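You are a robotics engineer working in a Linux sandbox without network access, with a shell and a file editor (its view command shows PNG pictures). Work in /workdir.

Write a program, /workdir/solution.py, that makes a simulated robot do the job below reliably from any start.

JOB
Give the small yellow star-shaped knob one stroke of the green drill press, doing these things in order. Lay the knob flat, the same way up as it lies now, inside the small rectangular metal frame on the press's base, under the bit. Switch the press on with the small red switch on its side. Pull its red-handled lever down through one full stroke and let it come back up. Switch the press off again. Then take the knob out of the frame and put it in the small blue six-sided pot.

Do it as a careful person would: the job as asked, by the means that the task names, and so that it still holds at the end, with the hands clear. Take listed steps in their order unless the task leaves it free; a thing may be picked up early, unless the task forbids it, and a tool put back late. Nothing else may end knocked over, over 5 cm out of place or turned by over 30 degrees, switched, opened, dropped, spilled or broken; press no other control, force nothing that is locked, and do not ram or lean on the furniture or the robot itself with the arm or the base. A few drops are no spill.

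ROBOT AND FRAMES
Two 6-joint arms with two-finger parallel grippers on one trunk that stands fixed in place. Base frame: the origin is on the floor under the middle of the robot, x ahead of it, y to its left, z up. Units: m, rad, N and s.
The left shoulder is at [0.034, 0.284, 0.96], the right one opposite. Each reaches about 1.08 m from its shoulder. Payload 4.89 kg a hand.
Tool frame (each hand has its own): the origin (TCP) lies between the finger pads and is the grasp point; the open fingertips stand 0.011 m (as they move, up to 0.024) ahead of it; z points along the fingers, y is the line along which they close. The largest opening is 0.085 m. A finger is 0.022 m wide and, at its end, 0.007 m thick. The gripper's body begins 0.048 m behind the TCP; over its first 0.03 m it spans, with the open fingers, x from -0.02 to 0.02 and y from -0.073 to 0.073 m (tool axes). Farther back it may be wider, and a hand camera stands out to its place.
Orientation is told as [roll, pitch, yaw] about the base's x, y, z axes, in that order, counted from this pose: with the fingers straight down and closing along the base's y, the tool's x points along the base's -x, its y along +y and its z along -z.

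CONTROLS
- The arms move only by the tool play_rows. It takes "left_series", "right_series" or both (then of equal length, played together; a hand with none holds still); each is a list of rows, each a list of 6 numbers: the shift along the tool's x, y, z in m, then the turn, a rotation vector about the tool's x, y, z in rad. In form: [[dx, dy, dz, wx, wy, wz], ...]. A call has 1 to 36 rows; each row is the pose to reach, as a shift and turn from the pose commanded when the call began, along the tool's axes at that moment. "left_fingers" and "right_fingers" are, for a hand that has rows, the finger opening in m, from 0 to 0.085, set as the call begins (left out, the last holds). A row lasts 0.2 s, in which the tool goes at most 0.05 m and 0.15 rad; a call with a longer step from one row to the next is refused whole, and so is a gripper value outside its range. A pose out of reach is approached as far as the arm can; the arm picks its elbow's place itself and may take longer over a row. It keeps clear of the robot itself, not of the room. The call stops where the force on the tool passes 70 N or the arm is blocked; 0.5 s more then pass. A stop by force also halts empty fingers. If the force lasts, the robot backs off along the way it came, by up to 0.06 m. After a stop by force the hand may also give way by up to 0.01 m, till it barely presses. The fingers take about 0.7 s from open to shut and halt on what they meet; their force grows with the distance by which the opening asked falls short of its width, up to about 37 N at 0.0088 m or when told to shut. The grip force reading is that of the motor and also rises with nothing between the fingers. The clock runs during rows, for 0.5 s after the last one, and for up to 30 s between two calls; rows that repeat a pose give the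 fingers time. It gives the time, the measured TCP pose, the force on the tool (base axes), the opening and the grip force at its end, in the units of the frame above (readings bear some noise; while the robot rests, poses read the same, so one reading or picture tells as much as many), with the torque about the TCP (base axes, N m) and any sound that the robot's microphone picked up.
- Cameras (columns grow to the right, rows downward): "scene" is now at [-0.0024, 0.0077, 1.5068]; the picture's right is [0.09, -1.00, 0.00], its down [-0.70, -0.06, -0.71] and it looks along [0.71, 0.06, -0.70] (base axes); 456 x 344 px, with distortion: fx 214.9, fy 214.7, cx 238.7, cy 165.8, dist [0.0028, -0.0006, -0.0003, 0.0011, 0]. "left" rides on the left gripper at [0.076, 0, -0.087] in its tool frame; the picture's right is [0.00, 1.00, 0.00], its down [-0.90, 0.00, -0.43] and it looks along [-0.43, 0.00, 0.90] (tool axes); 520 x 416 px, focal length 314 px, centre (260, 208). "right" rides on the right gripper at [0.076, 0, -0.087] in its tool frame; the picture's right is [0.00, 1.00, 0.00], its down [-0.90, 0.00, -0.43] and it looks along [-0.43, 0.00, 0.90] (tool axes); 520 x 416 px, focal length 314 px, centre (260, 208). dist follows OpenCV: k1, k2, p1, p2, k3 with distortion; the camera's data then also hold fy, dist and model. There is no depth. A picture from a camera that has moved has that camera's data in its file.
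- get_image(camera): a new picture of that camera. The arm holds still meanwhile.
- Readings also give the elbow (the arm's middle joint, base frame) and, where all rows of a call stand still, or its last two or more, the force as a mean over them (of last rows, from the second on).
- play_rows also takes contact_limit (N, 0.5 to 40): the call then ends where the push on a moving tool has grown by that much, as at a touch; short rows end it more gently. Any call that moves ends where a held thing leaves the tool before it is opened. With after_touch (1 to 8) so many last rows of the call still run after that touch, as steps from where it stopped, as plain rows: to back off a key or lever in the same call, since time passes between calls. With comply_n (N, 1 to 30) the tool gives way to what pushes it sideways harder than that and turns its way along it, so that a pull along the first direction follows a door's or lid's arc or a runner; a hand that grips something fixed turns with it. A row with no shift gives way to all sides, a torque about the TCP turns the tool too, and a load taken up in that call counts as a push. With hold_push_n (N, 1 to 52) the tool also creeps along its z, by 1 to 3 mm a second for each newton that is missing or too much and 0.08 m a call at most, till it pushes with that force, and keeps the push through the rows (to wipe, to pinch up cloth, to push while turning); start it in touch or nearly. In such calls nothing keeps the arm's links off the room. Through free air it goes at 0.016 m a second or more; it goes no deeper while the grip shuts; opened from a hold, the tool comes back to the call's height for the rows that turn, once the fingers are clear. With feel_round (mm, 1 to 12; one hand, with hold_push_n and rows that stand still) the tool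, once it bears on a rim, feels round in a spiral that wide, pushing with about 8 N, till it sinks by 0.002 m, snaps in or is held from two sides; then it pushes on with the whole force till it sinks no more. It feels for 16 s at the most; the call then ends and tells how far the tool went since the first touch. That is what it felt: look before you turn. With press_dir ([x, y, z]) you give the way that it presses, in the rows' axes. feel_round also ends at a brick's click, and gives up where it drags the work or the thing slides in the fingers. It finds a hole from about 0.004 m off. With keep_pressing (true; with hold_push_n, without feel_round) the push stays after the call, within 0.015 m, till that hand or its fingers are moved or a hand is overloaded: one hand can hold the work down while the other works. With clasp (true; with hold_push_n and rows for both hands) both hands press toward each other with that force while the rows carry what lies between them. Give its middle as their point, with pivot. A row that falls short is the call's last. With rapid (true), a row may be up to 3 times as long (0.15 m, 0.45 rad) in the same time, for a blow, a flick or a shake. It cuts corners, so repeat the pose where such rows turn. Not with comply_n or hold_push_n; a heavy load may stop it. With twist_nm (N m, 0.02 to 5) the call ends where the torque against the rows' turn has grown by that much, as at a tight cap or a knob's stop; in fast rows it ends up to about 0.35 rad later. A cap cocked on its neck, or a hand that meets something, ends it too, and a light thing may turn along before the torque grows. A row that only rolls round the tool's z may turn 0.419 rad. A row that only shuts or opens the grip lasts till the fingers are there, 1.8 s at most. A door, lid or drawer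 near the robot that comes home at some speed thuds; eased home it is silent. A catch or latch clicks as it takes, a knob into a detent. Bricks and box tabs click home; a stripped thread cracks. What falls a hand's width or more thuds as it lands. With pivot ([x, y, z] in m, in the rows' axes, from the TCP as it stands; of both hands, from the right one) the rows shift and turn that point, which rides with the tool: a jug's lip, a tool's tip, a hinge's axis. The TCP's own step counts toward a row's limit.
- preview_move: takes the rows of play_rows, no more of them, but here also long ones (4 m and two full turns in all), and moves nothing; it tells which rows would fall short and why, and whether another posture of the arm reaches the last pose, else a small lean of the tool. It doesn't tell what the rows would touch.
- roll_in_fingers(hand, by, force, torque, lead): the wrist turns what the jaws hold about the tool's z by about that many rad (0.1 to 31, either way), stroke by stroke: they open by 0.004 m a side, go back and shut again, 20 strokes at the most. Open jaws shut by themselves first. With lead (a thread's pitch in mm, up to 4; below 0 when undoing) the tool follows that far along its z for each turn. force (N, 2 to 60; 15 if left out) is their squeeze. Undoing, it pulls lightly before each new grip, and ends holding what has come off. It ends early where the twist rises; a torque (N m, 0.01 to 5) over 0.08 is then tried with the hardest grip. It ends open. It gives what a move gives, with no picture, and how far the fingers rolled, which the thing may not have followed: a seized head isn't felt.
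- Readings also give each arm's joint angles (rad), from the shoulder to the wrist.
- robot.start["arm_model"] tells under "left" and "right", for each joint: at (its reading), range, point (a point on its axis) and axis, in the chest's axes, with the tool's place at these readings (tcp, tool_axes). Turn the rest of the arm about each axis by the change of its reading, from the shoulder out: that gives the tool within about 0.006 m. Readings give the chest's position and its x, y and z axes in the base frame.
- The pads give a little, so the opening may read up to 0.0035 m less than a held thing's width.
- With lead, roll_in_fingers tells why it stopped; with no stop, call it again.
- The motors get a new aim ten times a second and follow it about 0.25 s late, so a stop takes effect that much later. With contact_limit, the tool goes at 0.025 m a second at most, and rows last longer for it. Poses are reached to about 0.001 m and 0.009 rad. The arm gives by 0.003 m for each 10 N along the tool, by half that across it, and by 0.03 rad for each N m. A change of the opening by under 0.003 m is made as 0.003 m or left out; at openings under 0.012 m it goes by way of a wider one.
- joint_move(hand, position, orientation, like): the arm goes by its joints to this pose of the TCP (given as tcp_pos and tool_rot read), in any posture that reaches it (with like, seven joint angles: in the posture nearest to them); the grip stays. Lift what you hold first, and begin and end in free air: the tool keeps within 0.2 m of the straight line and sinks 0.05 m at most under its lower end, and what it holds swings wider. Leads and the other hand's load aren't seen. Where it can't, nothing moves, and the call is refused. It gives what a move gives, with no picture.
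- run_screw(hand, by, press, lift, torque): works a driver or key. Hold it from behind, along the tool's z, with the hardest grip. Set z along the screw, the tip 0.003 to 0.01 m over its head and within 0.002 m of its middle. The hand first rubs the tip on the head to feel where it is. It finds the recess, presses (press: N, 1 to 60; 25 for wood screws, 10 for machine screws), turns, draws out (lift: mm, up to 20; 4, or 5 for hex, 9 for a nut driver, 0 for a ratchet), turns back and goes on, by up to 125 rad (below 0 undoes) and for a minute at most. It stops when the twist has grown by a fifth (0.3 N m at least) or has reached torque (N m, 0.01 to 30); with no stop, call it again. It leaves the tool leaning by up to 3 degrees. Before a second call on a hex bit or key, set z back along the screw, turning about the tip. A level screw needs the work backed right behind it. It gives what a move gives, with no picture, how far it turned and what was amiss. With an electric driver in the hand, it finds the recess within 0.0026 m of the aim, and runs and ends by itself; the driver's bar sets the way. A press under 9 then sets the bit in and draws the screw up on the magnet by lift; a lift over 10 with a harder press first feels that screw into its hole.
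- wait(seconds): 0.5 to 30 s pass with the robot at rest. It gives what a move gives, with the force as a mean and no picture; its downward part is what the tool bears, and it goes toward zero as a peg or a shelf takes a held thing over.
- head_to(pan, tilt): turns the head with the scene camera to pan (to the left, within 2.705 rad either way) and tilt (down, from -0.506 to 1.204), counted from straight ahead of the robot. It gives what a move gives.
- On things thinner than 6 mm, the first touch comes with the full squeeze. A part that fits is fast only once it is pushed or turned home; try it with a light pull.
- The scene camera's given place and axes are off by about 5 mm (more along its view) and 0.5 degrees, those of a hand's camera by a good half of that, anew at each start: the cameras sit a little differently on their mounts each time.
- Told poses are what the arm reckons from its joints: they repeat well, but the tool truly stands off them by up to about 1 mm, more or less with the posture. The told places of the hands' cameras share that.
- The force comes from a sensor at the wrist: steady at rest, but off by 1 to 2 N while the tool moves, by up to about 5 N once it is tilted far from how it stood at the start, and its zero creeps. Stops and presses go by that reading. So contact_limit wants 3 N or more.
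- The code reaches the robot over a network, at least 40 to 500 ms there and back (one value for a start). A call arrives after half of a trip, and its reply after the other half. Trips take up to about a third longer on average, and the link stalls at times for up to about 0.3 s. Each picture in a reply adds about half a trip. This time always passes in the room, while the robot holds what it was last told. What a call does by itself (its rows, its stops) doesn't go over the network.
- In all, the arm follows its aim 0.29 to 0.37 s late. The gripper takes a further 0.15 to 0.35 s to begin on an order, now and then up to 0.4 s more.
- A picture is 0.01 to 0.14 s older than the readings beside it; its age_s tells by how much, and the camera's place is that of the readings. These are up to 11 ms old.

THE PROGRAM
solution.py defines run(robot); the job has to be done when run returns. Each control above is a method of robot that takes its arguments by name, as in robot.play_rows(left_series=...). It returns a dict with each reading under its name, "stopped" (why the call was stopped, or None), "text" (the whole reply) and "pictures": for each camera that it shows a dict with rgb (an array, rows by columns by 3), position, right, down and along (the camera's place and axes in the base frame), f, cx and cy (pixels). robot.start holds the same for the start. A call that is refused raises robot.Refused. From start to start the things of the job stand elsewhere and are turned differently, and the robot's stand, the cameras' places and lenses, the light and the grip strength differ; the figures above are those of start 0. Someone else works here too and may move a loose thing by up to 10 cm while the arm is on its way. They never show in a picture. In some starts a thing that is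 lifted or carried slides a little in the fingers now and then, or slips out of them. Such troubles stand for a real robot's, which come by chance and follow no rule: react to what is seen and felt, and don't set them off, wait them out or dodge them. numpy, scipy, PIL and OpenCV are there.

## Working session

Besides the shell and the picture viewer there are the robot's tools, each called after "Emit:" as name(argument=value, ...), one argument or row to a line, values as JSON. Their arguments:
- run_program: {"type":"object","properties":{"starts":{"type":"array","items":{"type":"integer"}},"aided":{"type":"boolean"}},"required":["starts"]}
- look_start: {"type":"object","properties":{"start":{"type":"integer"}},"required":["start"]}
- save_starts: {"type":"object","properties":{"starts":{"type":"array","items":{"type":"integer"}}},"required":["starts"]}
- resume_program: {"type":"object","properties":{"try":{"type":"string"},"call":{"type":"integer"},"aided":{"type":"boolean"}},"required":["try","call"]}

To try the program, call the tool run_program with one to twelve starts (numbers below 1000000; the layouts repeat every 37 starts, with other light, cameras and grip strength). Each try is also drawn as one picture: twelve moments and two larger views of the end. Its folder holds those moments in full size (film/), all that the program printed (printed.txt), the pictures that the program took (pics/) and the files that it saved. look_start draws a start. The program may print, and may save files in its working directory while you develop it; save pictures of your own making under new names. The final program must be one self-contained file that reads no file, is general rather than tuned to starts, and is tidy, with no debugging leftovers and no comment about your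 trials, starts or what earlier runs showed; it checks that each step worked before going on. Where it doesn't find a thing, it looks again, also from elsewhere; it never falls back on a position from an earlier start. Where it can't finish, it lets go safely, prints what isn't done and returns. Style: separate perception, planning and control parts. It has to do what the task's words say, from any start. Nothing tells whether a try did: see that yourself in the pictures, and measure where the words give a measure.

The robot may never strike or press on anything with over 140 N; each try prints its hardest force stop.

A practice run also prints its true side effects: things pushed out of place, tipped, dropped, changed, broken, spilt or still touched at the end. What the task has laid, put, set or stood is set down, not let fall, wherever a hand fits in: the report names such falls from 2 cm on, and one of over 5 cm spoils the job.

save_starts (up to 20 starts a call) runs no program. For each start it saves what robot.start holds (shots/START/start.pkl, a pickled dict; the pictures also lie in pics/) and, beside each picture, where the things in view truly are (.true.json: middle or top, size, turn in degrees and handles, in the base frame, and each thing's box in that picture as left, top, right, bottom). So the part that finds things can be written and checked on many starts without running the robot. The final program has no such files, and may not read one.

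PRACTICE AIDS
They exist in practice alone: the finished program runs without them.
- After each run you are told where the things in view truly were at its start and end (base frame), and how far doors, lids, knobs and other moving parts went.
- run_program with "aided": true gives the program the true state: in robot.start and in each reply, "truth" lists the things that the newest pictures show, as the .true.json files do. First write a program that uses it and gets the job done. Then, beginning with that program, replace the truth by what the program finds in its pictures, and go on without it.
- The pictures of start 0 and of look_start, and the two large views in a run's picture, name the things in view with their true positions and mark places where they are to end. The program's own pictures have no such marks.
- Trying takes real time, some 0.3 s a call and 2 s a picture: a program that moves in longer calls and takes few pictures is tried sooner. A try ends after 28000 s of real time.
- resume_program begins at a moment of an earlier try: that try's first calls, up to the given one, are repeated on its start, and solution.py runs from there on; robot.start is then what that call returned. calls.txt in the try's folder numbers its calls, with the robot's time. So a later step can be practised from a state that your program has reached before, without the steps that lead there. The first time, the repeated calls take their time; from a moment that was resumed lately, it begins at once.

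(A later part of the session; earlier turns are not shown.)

View /workdir/dev/m.png

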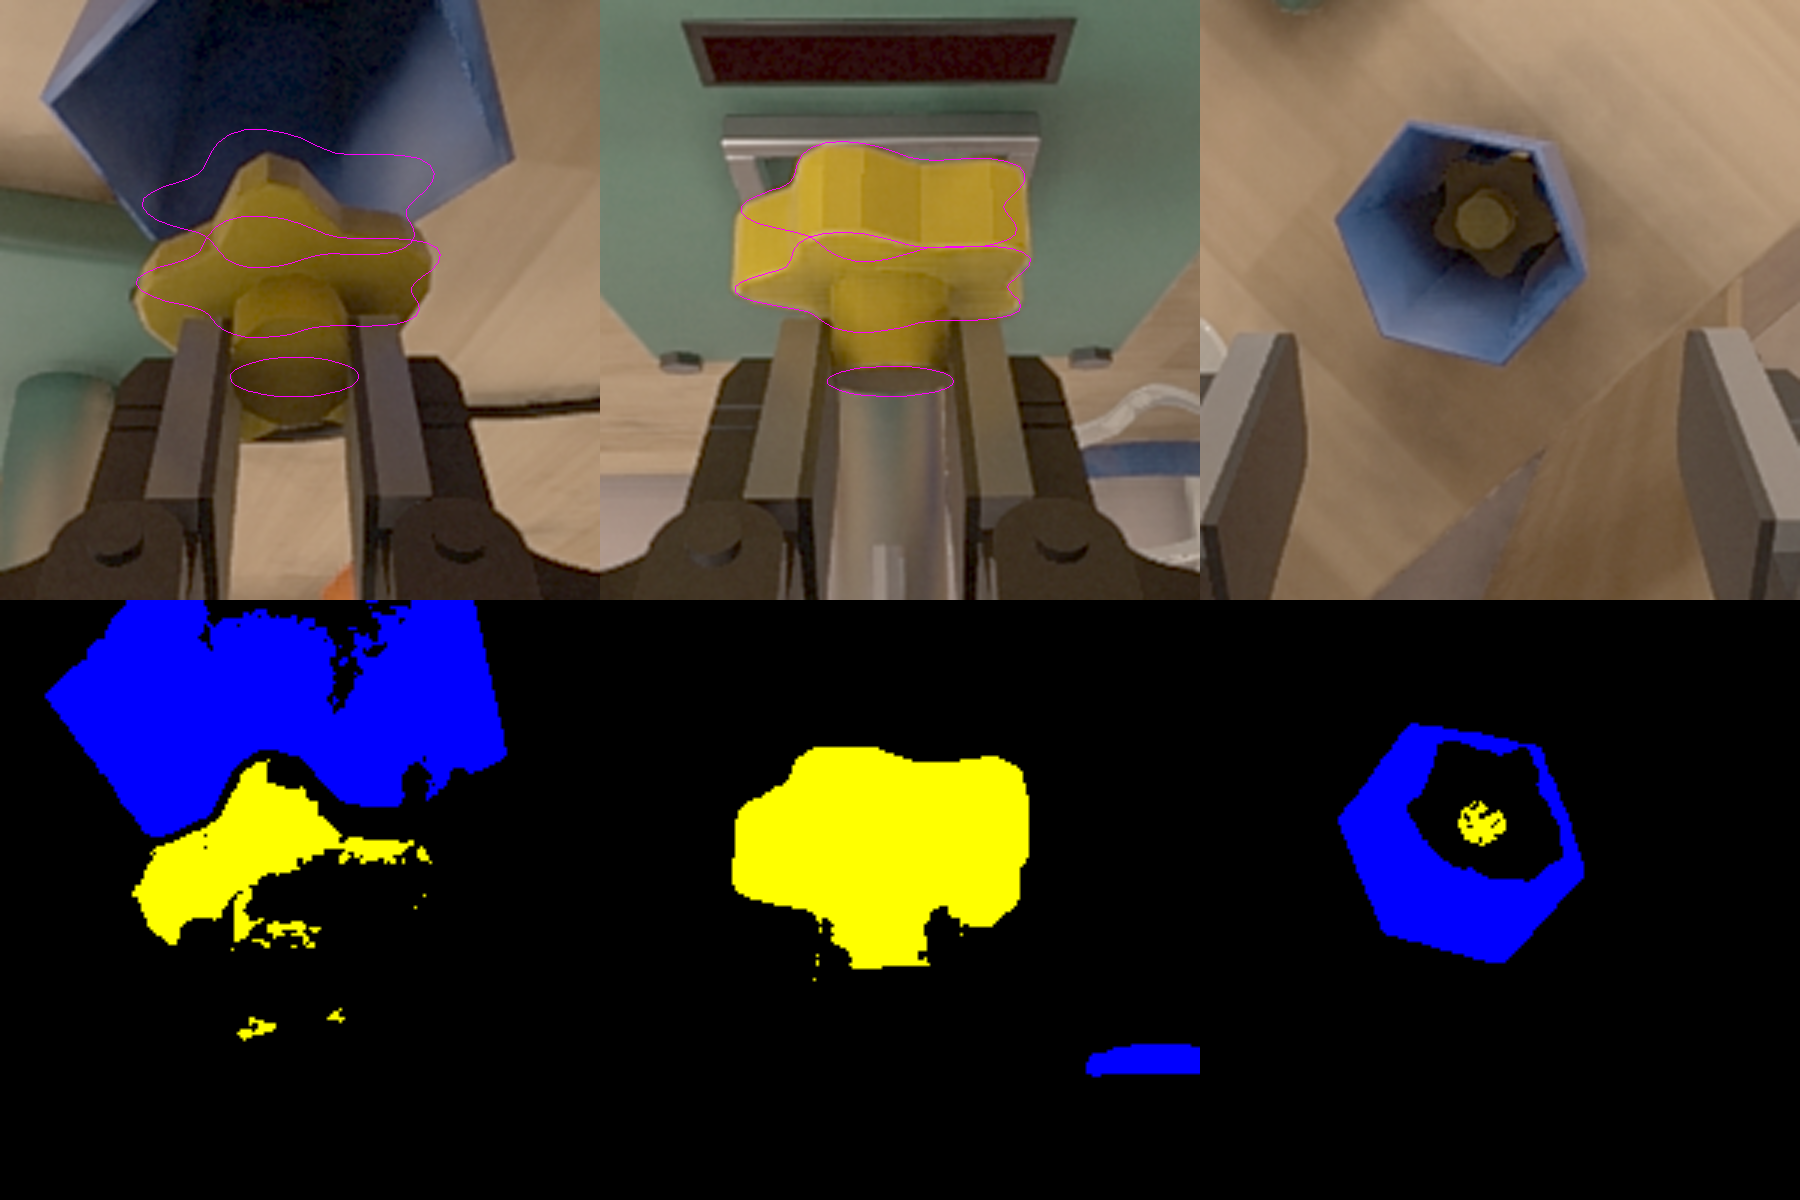

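```bash
cd /workdir && wc -l src/*.py dev/*.py && cat src/a_head.py src/b_shapes.py
```

```text
   168 src/a_head.py
   129 src/b_shapes.py
   384 src/c_percept.py
    76 src/d_kin.py
   214 src/e_plan.py
   269 src/f_moves.py
   175 src/g_control.py
   320 src/h_job.py
    68 dev/ba0.py
    10 dev/build.py
    12 dev/col.py
    19 dev/common.py
     9 dev/ed.py
    22 dev/exp2.py
    33 dev/explore1.py
    38 dev/feas.py
    20 dev/feas2.py
   108 dev/hooks.py
    42 dev/lib0.py
    12 dev/mont.py
    10 dev/show.py
    44 dev/shp.py
    20 dev/shp2.py
    17 dev/t.py
    26 dev/t_plan.py
    11 dev/t_scene.py
    20 dev/t_sv.py
    13 dev/tab.py
    10 dev/tab2.py
    65 dev/vis.py
  2364 total
"""One stroke of the drill press on the star knob, then the knob into the pot.

The file has five parts: geometry and the shapes of the things, perception,
planning, control, and the job itself. Poses are 4 x 4 matrices in the robot's
base frame unless a name says otherwise. The press's own frame has its origin
on the base plate in the middle of the metal frame, x toward the column, y to
the switch's side and z up.
"""
import collections
import itertools

import cv2
import numpy as np
from scipy.ndimage import map_coordinates
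from scipy.optimize import least_squares, minimize
from scipy.spatial.transform import Rotation

# =============================================================================
# Geometry
# =============================================================================

X, Y, Z = np.eye(3)
FINGERS_DOWN = np.diag([-1.0, 1.0, -1.0])
rad = np.radians


class Setback(Exception):
    """Something went otherwise than planned; the step may be tried again."""


class Unfinished(Exception):
    """A step of the job could not be done."""


def unit(vector):
    vector = np.asarray(vector, float)
    return vector / np.linalg.norm(vector, axis=-1, keepdims=True)


def wrap(angle, period=2 * np.pi):
    return (angle + period / 2) % period - period / 2


def turn(axis, angle):
    """Rotation matrix about an axis; a stack of them for an array of angles."""
    return Rotation.from_rotvec(np.multiply.outer(angle, axis)).as_matrix()


def pose(position=(0, 0, 0), rotation=np.eye(3)):
    matrix = np.eye(4)
    matrix[:3, :3] = rotation
    matrix[:3, 3] = position
    return matrix


def nudge(change):
    """The pose of a shift and a rotation vector, given as six numbers."""
    return pose(change[:3], Rotation.from_rotvec(change[3:]).as_matrix())


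def inverse(frame):
    return pose(-frame[:3, :3].T @ frame[:3, 3], frame[:3, :3].T)


def offset(start, end):
    """Shift and rotation vector from one pose to another, in the first one's axes."""
    step = inverse(start) @ end
    return np.r_[step[:3, 3], Rotation.from_matrix(step[:3, :3]).as_rotvec()]


def to_outer(frame, points):
    return np.asarray(points) @ frame[:3, :3].T + frame[:3, 3]


def to_inner(frame, points):
    return (np.asarray(points) - frame[:3, 3]) @ frame[:3, :3]


def placed(frames, spheres):
    """Spheres (x, y, z, radius) of a frame in the outer one; a set for each of a stack of frames."""
    centres = spheres[:, :3] @ np.swapaxes(frames[..., :3, :3], -1, -2) + frames[..., None, :3, 3]
    return np.concatenate([centres, np.broadcast_to(spheres[:, 3:], centres[..., :1].shape)], -1)


def level_pose(x, y, z, angle):
    return pose((x, y, z), turn(Z, angle))


def shifted(frame, shift):
    return pose(frame[:3, 3] + shift, frame[:3, :3])


def heading(frame):
    return np.arctan2(frame[1, 0], frame[0, 0])


def apart(first, second):
    """How far apart two poses are, seen from above."""
    return np.linalg.norm(first[:2, 3] - second[:2, 3])


def interpolate(poses, step, angle_step):
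    """Poses along straight lines through the given ones, no farther apart than the steps."""
    path = [poses[0]]
    for start, end in zip(poses[:-1], poses[1:]):
        change = offset(start, end)
        size = max(np.linalg.norm(change[:3]) / step, np.linalg.norm(change[3:]) / angle_step)
        count = max(1, int(np.ceil(size)))
        parts = np.outer(np.arange(1, count + 1) / count, change)
        steps = np.tile(np.eye(4), (count, 1, 1))
        steps[:, :3, 3] = parts[:, :3]
        steps[:, :3, :3] = Rotation.from_rotvec(parts[:, 3:]).as_matrix()
        path.extend(start @ steps)


class Box:
    def __init__(self, low, high):
        self.middle = (np.array(high) + low) / 2
        self.half = (np.array(high) - low) / 2

    def distance(self, points):
        over = np.abs(points - self.middle) - self.half
        return np.linalg.norm(np.maximum(over, 0), axis=-1) + np.minimum(over.max(-1), 0)

    def corners(self):
        """Points that span the box as it is made, with rounded edges."""
        inset = 0.45 * self.half.min() * (1 - np.eye(3))
        signs = np.array(list(itertools.product((-1, 1), repeat=3)))
        return (self.middle + signs[:, None] * (self.half - inset)).reshape(-1, 3)


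class Cylinder:
    def __init__(self, start, end, radius):
        span = np.array(end, float) - start
        self.middle = start + span / 2
        self.axis = unit(span)
        self.half = np.linalg.norm(span) / 2
        self.radius = radius

    def distance(self, points):
        relative = points - self.middle
        along = relative @ self.axis
        radial = np.sqrt(np.maximum((relative ** 2).sum(-1) - along ** 2, 0)) - self.radius
        return extruded(radial, np.abs(along) - self.half)

    def corners(self):
        side = unit(np.cross(self.axis, Y + 0.1 * X))
        ring = self.radius * turn(self.axis, np.arange(12) * np.pi / 6) @ side
        return np.vstack([self.middle + end * self.half * self.axis + ring for end in (-1, 1)])


class Wall:
    """Everything behind a plane whose normal points into the room."""

    def __init__(self, point, normal):
        self.point = np.array(point)
        self.normal = unit(normal)

    def distance(self, points):
        return (points - self.point) @ self.normal


def extruded(across, along):
    """Signed distance to a prism, from the distances to its outline and to its ends."""
    outside = np.hypot(np.maximum(across, 0), np.maximum(along, 0))
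    return outside + np.minimum(np.maximum(across, along), 0)



# =============================================================================
# Shapes of the things (m)
# =============================================================================

PLATE_HEIGHT, PLATE_THICKNESS = 0.76, 0.02
FRAME_INSIDE = np.array([0.031, 0.021])
FRAME_WALL = 0.005
WINDOW_MIDDLE, WINDOW_HALF = np.array([-0.0524, 0, 0.0005]), np.array([0.0082, 0.0272])
BIT_RADIUS = 0.002
LEVER_PIVOT = np.array([0.045, -0.05, 0.175])
LEVER_REST, LEVER_STROKE = rad(30), rad(78)
HANDLE_SPAN, HANDLE_RADIUS = (0.15, 0.21), 0.013
SWITCH_OFF = np.array([0.082, 0.039, 0.175])
SWITCH_HALF = np.array([0.0035, 0.007, 0.006])
SWITCH_TRAVEL = 0.014

PRESS_GREEN = {
    "plate": Box((-0.073, -0.072, -PLATE_THICKNESS), (0.128, 0.072, 0.0)),
    "quill guide": Box((-0.018, -0.018, 0.15), (0.026, 0.018, 0.19)),
    "gear case": Box((0.026, -0.032, 0.145), (0.118, 0.032, 0.205)),
    "motor": Cylinder((0.08, 0, 0.205), (0.08, 0, 0.3), 0.035),
    "hood": Box((-0.033, -0.033, 0.296), (0.13, 0.033, 0.345)),
}
PRESS_METAL = {
    "column": Cylinder((0.093, 0, 0), (0.093, 0, 0.15), 0.016),
    "bit": Cylinder((0, 0, 0.064), (0, 0, 0.088), BIT_RADIUS),
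    "chuck": Cylinder((0, 0, 0.087), (0, 0, 0.113), 0.011),
    "quill": Cylinder((0, 0, 0.113), (0, 0, 0.3), 0.0125),
    "lever hub": Cylinder(LEVER_PIVOT - 0.011 * Y, LEVER_PIVOT + 0.02 * Y, 0.013),
}


def lever_frame(angle):
    """The lever in the press's frame, pulled by an angle: z along it, x against the pull."""
    return pose(LEVER_PIVOT, turn(Y, -LEVER_REST - angle))


def lever_part(span, radius):
    return Cylinder(*to_outer(lever_frame(0.0), np.outer(span, Z)), radius)


ROD, HANDLE = lever_part((0, HANDLE_SPAN[0]), 0.006), lever_part(HANDLE_SPAN, HANDLE_RADIUS)


def polar(points):
    return np.hypot(points[..., 0], points[..., 1]), np.arctan2(points[..., 1], points[..., 0])


class Knob:
    """A five-pointed star with a hub on top. Its frame: under the star's middle, x along a point."""

    NAME, COLOUR, PERIOD = "knob", "yellow", 2 * np.pi / 5
    RADIUS, HEIGHT, MIDDLE, WIDTH = 0.0206, 0.024, 0.008, 0.033
    STAR_HEIGHT, HUB_RADIUS = 0.0115, 0.008

    @staticmethod
    def star_radius(angle):
        return 0.018 + 0.0026 * np.cos(5 * angle)

    @classmethod
    def distance(cls, points):
        radius, angle = polar(points)
        height = points[..., 2]
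        star = extruded(radius - cls.star_radius(angle), np.maximum(-height, height - cls.STAR_HEIGHT))
        return np.minimum(star, extruded(radius - cls.HUB_RADIUS, np.maximum(-height, height - cls.HEIGHT)))

    @classmethod
    def rim(cls):
        """Points round the star's lower edge."""
        angles = np.arange(60) * np.pi / 30
        return turn(Z, angles)[:, :, 0] * cls.star_radius(angles)[:, None]

    @classmethod
    def spheres(cls):
        radius = cls.STAR_HEIGHT / 2
        ring = [(*(unit(point) * (np.linalg.norm(point) - radius) + radius * Z), radius) for point in cls.rim()[::6]]
        return np.array(ring + [(0, 0, cls.HEIGHT - cls.HUB_RADIUS, cls.HUB_RADIUS)])


class Pot:
    """A six-sided pot that widens upward. Its frame: under its middle, x toward a corner."""

    NAME, COLOUR, PERIOD = "pot", "blue", np.pi / 3
    RADIUS, HEIGHT, MIDDLE, WIDTH = 0.036, 0.056, 0.03, 0.07
    FOOT, MOUTH, WALL, FLOOR = 0.0213, 0.0312, 0.002, 0.007

    @classmethod
    def beyond_wall(cls, points):
        radius, angle = polar(points)
        across = radius * np.cos(wrap(angle - cls.PERIOD / 2, cls.PERIOD))
        return across - cls.FOOT - (cls.MOUTH - cls.FOOT) * np.clip(points[..., 2] / cls.HEIGHT, 0, 1)

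    @classmethod
    def distance(cls, points):
        height = points[..., 2]
        return extruded(cls.beyond_wall(points), np.maximum(-height, height - cls.HEIGHT))

    @classmethod
    def wall_distance(cls, points):
        across = np.abs(cls.beyond_wall(points) + cls.WALL / 2) - cls.WALL / 2
        return extruded(across, points[..., 2] - cls.HEIGHT)


FINGER_HALF_WIDTH = 0.011
CAMERA_MOUNT = pose((0.076, 0, -0.087), turn(Y, -0.4445) @ turn(Z, np.pi / 2))


def fingertip(gap):
    """How far the fingertips stand ahead of the TCP at an opening."""
    return np.sqrt(0.0575 ** 2 - (gap / 2 - 0.0055) ** 2) - 0.033


def hand_spheres(gap, held=None):
    """Spheres (x, y, z, radius) in the tool's frame that cover the hand and a knob held at a pose in it."""
    tip, half = fingertip(gap), gap / 2
    finger = [(x, half + 0.0035, tip - back, 0.0045)
              for x in (-0.007, 0, 0.007) for back in (0.004, 0.012, 0.021, 0.032)]
    finger += [(0, half + 0.008, tip - back, 0.007) for back in (0.012, 0.023, 0.034)]
    finger += [(x, half + 0.01, tip - 0.048, 0.008) for x in (-0.012, 0.012)]
    finger += [(x, 0.6 * half + 0.012, tip - 0.062, 0.009) for x in (-0.011, 0.011)]
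    finger += [(0, half + 0.022, tip - 0.053, 0.014), (0, half / 2 + 0.041, -0.05, 0.016),
               (0, 0.052 + 0.15 * half, -0.07, 0.017), (0, 0.022, -0.068, 0.022), (0, 0.025, -0.092, 0.021),
               (-0.044, 0.008, -0.097, 0.013), (-0.044, 0.008, -0.115, 0.013)]
    body = [(0, 0, -0.068, 0.022), (0, 0, -0.122, 0.041), (0, 0, -0.15, 0.041),
            (0.054, 0, -0.12, 0.012), (0.081, 0, -0.102, 0.019)]
    spheres = np.array(finger + [(x, -y, z, r) for x, y, z, r in finger] + body)
    return spheres if held is None else np.vstack([placed(held, Knob.spheres()), spheres])
```

```bash
cd /workdir && cat src/c_percept.py
```

```text
# =============================================================================
# Perception
# =============================================================================

COLOURS = {
    "red": lambda r, g, b: r - 2.1 * np.maximum(g, b) - 4,
    "yellow": lambda r, g, b: np.minimum(0.5 * g - b, g - 0.6 * r) - 3,
    "blue": lambda r, g, b: np.minimum(b - 1.12 * g, b - 1.2 * r) - 3,
}


class View:
    """A picture with its camera. A hand camera's view also keeps the tool's pose and opening."""

    def __init__(self, picture, side=None, tool=None, gap=None):
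        self.rgb = picture["rgb"].astype(np.float32)
        self.smooth = cv2.GaussianBlur(self.rgb, (0, 0), 0.7).transpose(2, 0, 1)
        self.focal = picture["f"]
        self.centre = np.array([picture["cx"], picture["cy"]]) - 0.5
        axes = np.array([picture["right"], picture["down"], picture["along"]]).T
        self.camera = pose(picture["position"], Rotation.from_matrix(axes).as_matrix())
        self.side, self.tool, self.gap = side, tool, gap

    def project(self, points, frame=np.eye(4)):
        seen = to_outer(inverse(self.camera) @ frame, points)
        return self.focal * seen[..., :2] / np.maximum(seen[..., 2:], 0.01) + self.centre

    def rays(self, pixels):
        flat = (np.asarray(pixels) - self.centre) / self.focal
        return unit(np.concatenate([flat, np.ones_like(flat[..., :1])], -1)) @ self.camera[:3, :3].T

    def on_plane(self, pixel, point, normal=Z):
        ray, origin = self.rays(pixel), self.camera[:3, 3]
        return origin + ray * ((point - origin) @ normal) / (ray @ normal)

    def pixel_size(self, point):
        return to_inner(self.camera, point)[2] / self.focal

    def inside(self, pixels, margin=0):
        size = np.array(self.rgb.shape[1::-1]) - 1
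        return ((pixels >= margin) & (pixels <= size - margin)).all(-1)

    def past_the_fingers(self, pixels):
        """The pixels that the camera's own fingers don't cover."""
        if self.tool is None:
            return pixels
        hand = hand_spheres(self.gap)
        fingers = placed(self.tool, hand[hand[:, 2] > -0.045])
        misses = np.linalg.norm(np.cross(self.rays(pixels)[:, None], fingers[:, :3] - self.camera[:3, 3]), axis=-1)
        return pixels[(misses > fingers[:, 3] + 0.001).all(1)]

    def colour(self, name):
        """A map that is above zero where the picture has the colour."""
        return COLOURS[name](*self.smooth)

    def blobs(self, name, least_area=6):
        """Middle, area and mask of each patch of a colour."""
        count, labels, stats, middles = cv2.connectedComponentsWithStats((self.colour(name) > 0).astype(np.uint8))
        areas = stats[:, cv2.CC_STAT_AREA]
        return [(middles[i], areas[i], labels == i) for i in range(1, count) if areas[i] >= least_area]


def sample(image, pixels, outside=0.0):
    return map_coordinates(image, [pixels[..., 1], pixels[..., 0]], order=1, cval=outside)


# ---- The press --------------------------------------------------------------

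class PressFinder:
    """Finds the press to about a centimetre by its green outline and its red handle."""

    def __init__(self, view):
        self.view = view
        r, g, b = view.smooth
        self.green = np.clip(np.minimum(g - r + 0.08 * (g + r), 1.2 * g - b) / (0.2 * (g + r) + 5), 0, 1)
        self.red = (view.colour("red") > 0).astype(np.float32)
        self.corners = [part.corners() for part in PRESS_GREEN.values()]

    def drawn(self, corner_sets, press):
        mask = np.zeros(self.green.shape, np.uint8)
        for corners in corner_sets:
            hull = cv2.convexHull(np.int32(16 * self.view.project(corners, press)))
            cv2.fillConvexPoly(mask, hull, 1, shift=4)
        return mask

    def likeness(self, press):
        body = self.drawn(self.corners, press)
        reach = int(np.clip(0.015 / self.view.pixel_size(press[:3, 3]), 2, 20))
        around = cv2.dilate(body, np.ones((2 * reach + 1,) * 2, np.uint8)) - body
        handle = self.drawn([HANDLE.corners()], press)
        return cv2.mean(self.green, body)[0] - cv2.mean(self.green, around)[0] + 0.2 * cv2.mean(self.red, handle)[0]

    def refine(self, press):
        def moved(change):
            return press @ level_pose(*change[:2], 0, 6 * change[2])

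        simplex = np.vstack([np.zeros(3), 0.015 * np.eye(3)])
        best = minimize(lambda change: -self.likeness(moved(change)), np.zeros(3), method="Nelder-Mead",
                        options={"initial_simplex": simplex, "xatol": 3e-4, "fatol": 1e-3})
        return -best.fun, moved(best.x)

    def search(self):
        """The press's pose, or None."""
        body = np.vstack([(corners[::3] + corners.mean(0)) / 2 for corners in self.corners])
        bench = [(x, y, -PLATE_THICKNESS) for x in (-0.11, -0.03, 0.05) for y in (-0.11, 0.11)]
        places = np.array(list(itertools.product(np.arange(0.2, 1.2, 0.015), np.arange(-0.9, 0.9, 0.015),
                                                 [PLATE_HEIGHT])))
        guesses = []
        for angle in rad(np.arange(-105, 106, 15)):
            def share(image, points):
                return sample(image, self.view.project(places[:, None] + points @ turn(Z, angle).T)).mean(1)

            scores = share(self.green, body) - share(self.green, bench) + 0.3 * share(self.red, [HANDLE.middle])
            guesses.append((scores.max(), level_pose(*places[scores.argmax()], angle)))
        guesses.sort(key=lambda guess: -guess[0])
        score, press = max((self.refine(guess) for _, guess in guesses[:4]), key=lambda found: found[0])
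        return press if score > 0.5 else None


def plate_marks():
    """Stripes on the base plate, as rows: middle, direction across, half width, 1 if bright else -1."""
    long_half, short_half = FRAME_INSIDE + FRAME_WALL / 2
    rows = []
    for sign in (-1, 1):
        rows += [(x, sign * short_half, FRAME_WALL, *Y, FRAME_WALL / 2, 1) for x in np.linspace(-0.024, 0.024, 5)]
        rows += [(sign * long_half, y, FRAME_WALL, *X, FRAME_WALL / 2, 1) for y in (-0.012, 0, 0.012)]
        rows += [(*(WINDOW_MIDDLE + sign * y * Y), *X, WINDOW_HALF[0], -1) for y in (0.006, 0.018)]
        rows += [(*(WINDOW_MIDDLE + sign * 0.003 * X), *Y, WINDOW_HALF[1], -1)]
    return np.array(rows)


def stripe_middle(profile, half, flank):
    """Index of the middle of a bright stripe in a profile, or None."""
    kernel = np.r_[np.full(flank, -0.5 / flank), np.full(2 * half + 1, 1 / (2 * half + 1)), np.full(flank, -0.5 / flank)]
    response = np.convolve(profile, kernel, "valid")
    if response.max() < 10:
        return None
    middle = response.argmax() + half + flank
    level = np.median(profile[middle - half + 5:middle + half - 4])
    edges = []
    for sign in (-1, 1):
        steps = np.arange(half - 15, half + flank + 1)
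        slope = profile[middle + sign * steps]
        threshold = (level + slope[-flank:].min()) / 2
        falls = np.flatnonzero((slope[:-1] >= threshold) & (slope[1:] < threshold))
        if not len(falls):
            return None
        edges.append(middle + sign * steps[falls[-1]])
    return np.mean(edges)


def measure_marks(view, press, reach):
    """The marks that a view shows, and the pixel where each one's middle is seen."""
    step, flank = 1e-4, 25
    images = {1: view.rgb[..., ::2].min(-1), -1: -view.rgb[..., 1]}
    strange = np.maximum(view.colour("yellow"), view.colour("blue"))
    marks, pixels = [], []
    for mark in plate_marks():
        middle, across, half, sign = mark[:3], mark[3:6], mark[6], mark[7]
        span = reach + half + flank * step
        offsets = np.arange(-span, span, step)
        strip = middle + offsets[:, None, None] * across + np.outer(np.linspace(-0.003, 0.003, 7), np.cross(across, Z))
        strip = view.project(strip, press)
        if not view.inside(strip).all() or (sample(strange, strip) > 0).mean() > 0.1:
            continue
        found = stripe_middle(sample(images[sign], strip).mean(1), round(half / step), flank)
        if found is not None:
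            marks.append(mark)
            pixels.append(view.project(middle + (found * step - span) * across, press))
    return np.reshape(marks, (-1, 8)), np.reshape(pixels, (-1, 2))


def mark_errors(view, press, marks, pixels):
    """How many pixels each seen mark lies across its stripe."""
    expected = view.project(marks[:, :3], press)
    along = unit(view.project(marks[:, :3] + 0.001 * np.cross(marks[:, 3:6], Z), press) - expected)
    return (pixels - expected)[:, 0] * along[:, 1] - (pixels - expected)[:, 1] * along[:, 0]


def softened(errors):
    """Errors, in their own spreads, with the pull of outliers bounded."""
    return errors / (1 + (errors / 2) ** 2) ** 0.35


class Survey:
    """The press's pose and the true mounts of the hand cameras, from views of the base plate."""

    MOUNT_SPREAD = np.repeat([0.003, 0.005], 3)
    POSTURE_SPREAD = np.repeat([0.0004, 0.0012], 3)
    PIXEL_SPREAD = 0.3

    def __init__(self, press):
        self.press = press
        self.mounts = {"left": np.zeros(6), "right": np.zeros(6)}
        self.views = []

    def place(self, view, posture=np.zeros(6)):
        view.camera = view.tool @ CAMERA_MOUNT @ nudge(self.mounts[view.side] + posture)
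        return view

    def add(self, view):
        """Take in a view. False if it shows too little of the marks."""
        own = self.fitted_alone(view)
        if own is None:
            return False
        self.views.append((view, *own))
        self.adjust()
        return True

    def fitted_alone(self, view, spread=np.array([0.004] * 3 + [0.01] * 3), reaches=(0.009, 0.004, 0.002)):
        """Move a view's camera till its marks fit; gives the marks and their pixels, or None."""
        posture = np.zeros(6)
        for reach in reaches:
            seen = measure_marks(self.place(view, posture), self.press, reach)
            if len(seen[0]) < 8:
                self.place(view)
                return None

            def errors(scaled):
                self.place(view, scaled * spread)
                return np.r_[softened(mark_errors(view, self.press, *seen) / (250 * reach * self.PIXEL_SPREAD)), scaled]

            posture = least_squares(errors, posture / spread).x * spread
        good = np.abs(mark_errors(self.place(view, posture), self.press, *seen)) < 1.0
        if good.sum() < max(8, 0.7 * len(good)):
            self.place(view)
            return None
        return seen[0][good], seen[1][good]

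    def adjust(self):
        before = level_pose(*self.press[:2, 3], PLATE_HEIGHT, heading(self.press))
        spreads = np.r_[0.02, 0.02, 0.0005, 0.1, np.tile(self.MOUNT_SPREAD, 2), np.tile(self.POSTURE_SPREAD, len(self.views))]

        def errors(scaled):
            values = scaled * spreads
            self.press = before @ level_pose(*values[:4])
            self.mounts = {"left": values[4:10], "right": values[10:16]}
            seen = [mark_errors(self.place(view, posture), self.press, marks, pixels)
                    for (view, marks, pixels), posture in zip(self.views, values[16:].reshape(-1, 6))]
            return np.r_[softened(np.concatenate(seen) / self.PIXEL_SPREAD), scaled]

        errors(least_squares(errors, np.zeros(len(spreads)), max_nfev=15).x)

    def anchored(self, view):
        """The view with its camera placed by the marks that it shows, if there are enough of them."""
        self.fitted_alone(view, 2 * self.POSTURE_SPREAD, (0.003, 0.002))
        return view


def switch_travel(view, press):
    """How far the switch's red slider stands from OFF, or None if it isn't seen."""
    for middle, area, _ in view.blobs("red", 20):
        point = view.on_plane(middle, to_outer(press, SWITCH_OFF + 0.002 * Y), press[:3, 1])
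        along, _, up = SWITCH_OFF - to_inner(press, point)
        width = np.sqrt(area) * view.pixel_size(point)
        if -0.006 < along < SWITCH_TRAVEL + 0.006 and abs(up) < 0.008 and 0.005 < width < 0.02:
            return along
    return None


def lever_at_rest(view, press):
    """Whether the red handle is seen where it rests."""
    pixels = view.project(HANDLE.middle + np.outer(np.linspace(-0.02, 0.025, 10), HANDLE.axis), press)
    return (sample(view.colour("red"), pixels) > 0).mean() >= 0.6


# ---- The knob and the pot ---------------------------------------------------

Sighting = collections.namedtuple("Sighting", "pose agreement")
STANDING_SPREAD = np.array([0.03, 0.03, 0.001, 1e-4, 1e-4, 1.0])
BENCH_AREA = Box((-0.22, -0.45, -1), (0.27, 0.3, 1))


def outline(view, thing, press, mask, count=140):
    """Pixels along a patch's edge, where that is sharp and is the thing's own."""
    x, y, width, height = cv2.boundingRect(mask.astype(np.uint8))
    patch = np.pad(mask[y:y + height, x:x + width].astype(np.float32), 3)
    fine = cv2.resize(cv2.GaussianBlur(patch, (0, 0), 0.6), None, fx=4, fy=4)
    edges = cv2.findContours(np.uint8(fine > 0.45 * fine.max()), cv2.RETR_EXTERNAL, cv2.CHAIN_APPROX_NONE)[0]
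    edge = np.vstack(edges)[:, 0]
    pixels = (edge[::len(edge) // count + 1] + 0.5) / 4 - 3.5 + (x, y)
    sharpness = sample(np.hypot(*np.gradient(view.colour(thing.COLOUR))), pixels)
    own = view.inside(pixels, 2) & (sharpness > 0.35 * np.median(sharpness))
    if thing is not Knob:
        own &= sample(cv2.dilate(view.colour(Knob.COLOUR), np.ones((9, 9), np.uint8)), pixels) <= 0
    return view.past_the_fingers(off_the_frame(view, press, pixels[own]))


def off_the_frame(view, press, pixels):
    """The pixels that show neither the metal frame's top nor its walls, which mirror the knob."""
    origin, rays = to_inner(press, view.camera[:3, 3]), view.rays(pixels) @ press[:3, :3]
    hidden = np.zeros(len(pixels), bool)
    for height in np.linspace(0, FRAME_WALL, 6):
        points = origin + rays * ((height - origin[2]) / rays[:, 2:])
        beyond = (np.abs(points[:, :2]) - FRAME_INSIDE).max(1)
        hidden |= (beyond > -0.001) & (beyond < 0.002)
    return pixels[~hidden]


def fit_outline(view, thing, pixels, guess, spread, about):
    """The pose near a guess at which the rays through an outline just graze the thing.

    The spread tells how far it may shift along and turn about the axes of the given frame.
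    """
    if len(pixels) < 20:
        return Sighting(guess, 0.0)
    middle = to_outer(guess, thing.HEIGHT / 2 * Z)
    rays, origin, pixel = view.rays(pixels), view.camera[:3, 3], view.pixel_size(middle)
    depths = rays @ (middle - origin)
    points = origin + (depths[:, None] + np.linspace(-1.4, 1.4, 70) * thing.RADIUS)[..., None] * rays[:, None]

    def moved(scaled):
        return about @ nudge(scaled[:6] * spread) @ inverse(about) @ guess

    def misses(scaled):
        erosion = 0.5 * (1 + scaled[6]) * pixel
        return (thing.distance(to_inner(moved(scaled), points)).min(1) + erosion) / (0.0002 + 0.5 * pixel)

    best = least_squares(lambda scaled: np.r_[0.4 * softened(misses(scaled)), scaled], np.zeros(7),
                         x_scale="jac", max_nfev=30).x
    return Sighting(moved(best), np.mean(np.exp(-0.5 * (misses(best) / 1.5) ** 2)))


def support_under(press, point):
    """Height of the base plate or of the bench, whichever lies under a point."""
    on_plate = PRESS_GREEN["plate"].distance(to_inner(press, point) * (1, 1, 0)) <= 0
    return press[2, 3] - (0 if on_plate else PLATE_THICKNESS)


def patches(view, thing, press):
    """Foot point and outline of each lone patch on the bench that has a thing's colour and size."""
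    coloured = view.colour(thing.COLOUR) > 0
    for middle, area, mask in view.blobs(thing.COLOUR):
        height = support_under(press, view.on_plane(middle, press[:3, 3] + thing.MIDDLE * Z))
        point = view.on_plane(middle, (height + thing.MIDDLE) * Z)
        width = np.sqrt(4 * area / np.pi) * view.pixel_size(point)
        if BENCH_AREA.distance(to_inner(press, point)) > 0 or not 0.55 < width / thing.WIDTH < 1.45:
            continue
        around = cv2.dilate(mask.astype(np.uint8), np.ones((9, 9), np.uint8)) > mask
        if coloured[around].mean() < 0.08:
            yield point - thing.MIDDLE * Z, outline(view, thing, press, mask)


def find_standing(view, thing, press):
    """Sightings of a thing standing upright on the bench or on the press, the likeliest first."""
    sightings = []
    for foot, pixels in patches(view, thing, press):
        guesses = [level_pose(*foot, part * thing.PERIOD) for part in (0, 1 / 3, 2 / 3)]
        sightings.append(max((fit_outline(view, thing, pixels, guess, STANDING_SPREAD, guess) for guess in guesses),
                             key=lambda sighting: sighting.agreement))
    return sorted(sightings, key=lambda sighting: -sighting.agreement)


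def find_near(view, thing, press, guess, spread=STANDING_SPREAD, about=None):
    """A sighting of a thing that should be close to a guess."""
    middle = to_outer(guess, thing.MIDDLE * Z)
    size = thing.WIDTH / view.pixel_size(middle)
    for centre, _, mask in view.blobs(thing.COLOUR, 0.2 * size ** 2):
        if np.linalg.norm(centre - view.project(middle)) < 0.6 * size:
            pixels = outline(view, thing, press, mask)
            return fit_outline(view, thing, pixels, guess, spread, guess if about is None else about)
    return Sighting(guess, 0.0)


def knob_in_hand(view, press, held):
    """The knob's pose in the tool's frame: as it was taken, unless the view shows that it has slid."""
    knob = view.tool @ held
    hub = pose(to_outer(knob, 0.8 * Knob.HEIGHT * Z),
               np.column_stack([np.cross(view.tool[:3, 1], knob[:3, 2]), view.tool[:3, 1], knob[:3, 2]]))
    seen = find_near(view, Knob, press, knob, np.array([0.002, 0.001, 0.005, 0.01, 0.1, 0.2]), hub)
    change = offset(hub, seen.pose @ inverse(knob) @ hub)
    debug("in hand", seen.agreement, change)
    slid = seen.agreement > 0.6 and (np.abs(change) > (0.005, 0.003, 0.0025, 0.1, 0.14, 0.09)).any()
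    return inverse(view.tool) @ seen.pose if slid else held


def knob_in_pot(view, pot):
    """Whether a view from above shows the knob's yellow on the pot's floor."""
    floor = to_outer(pot, (Pot.FLOOR + Knob.STAR_HEIGHT) * Z)
    least_area = 0.25 * (Knob.WIDTH / view.pixel_size(floor)) ** 2
    return any(np.linalg.norm(view.on_plane(middle, floor) - floor) < 0.015
               for middle, _, _ in view.blobs(Knob.COLOUR, least_area))
```

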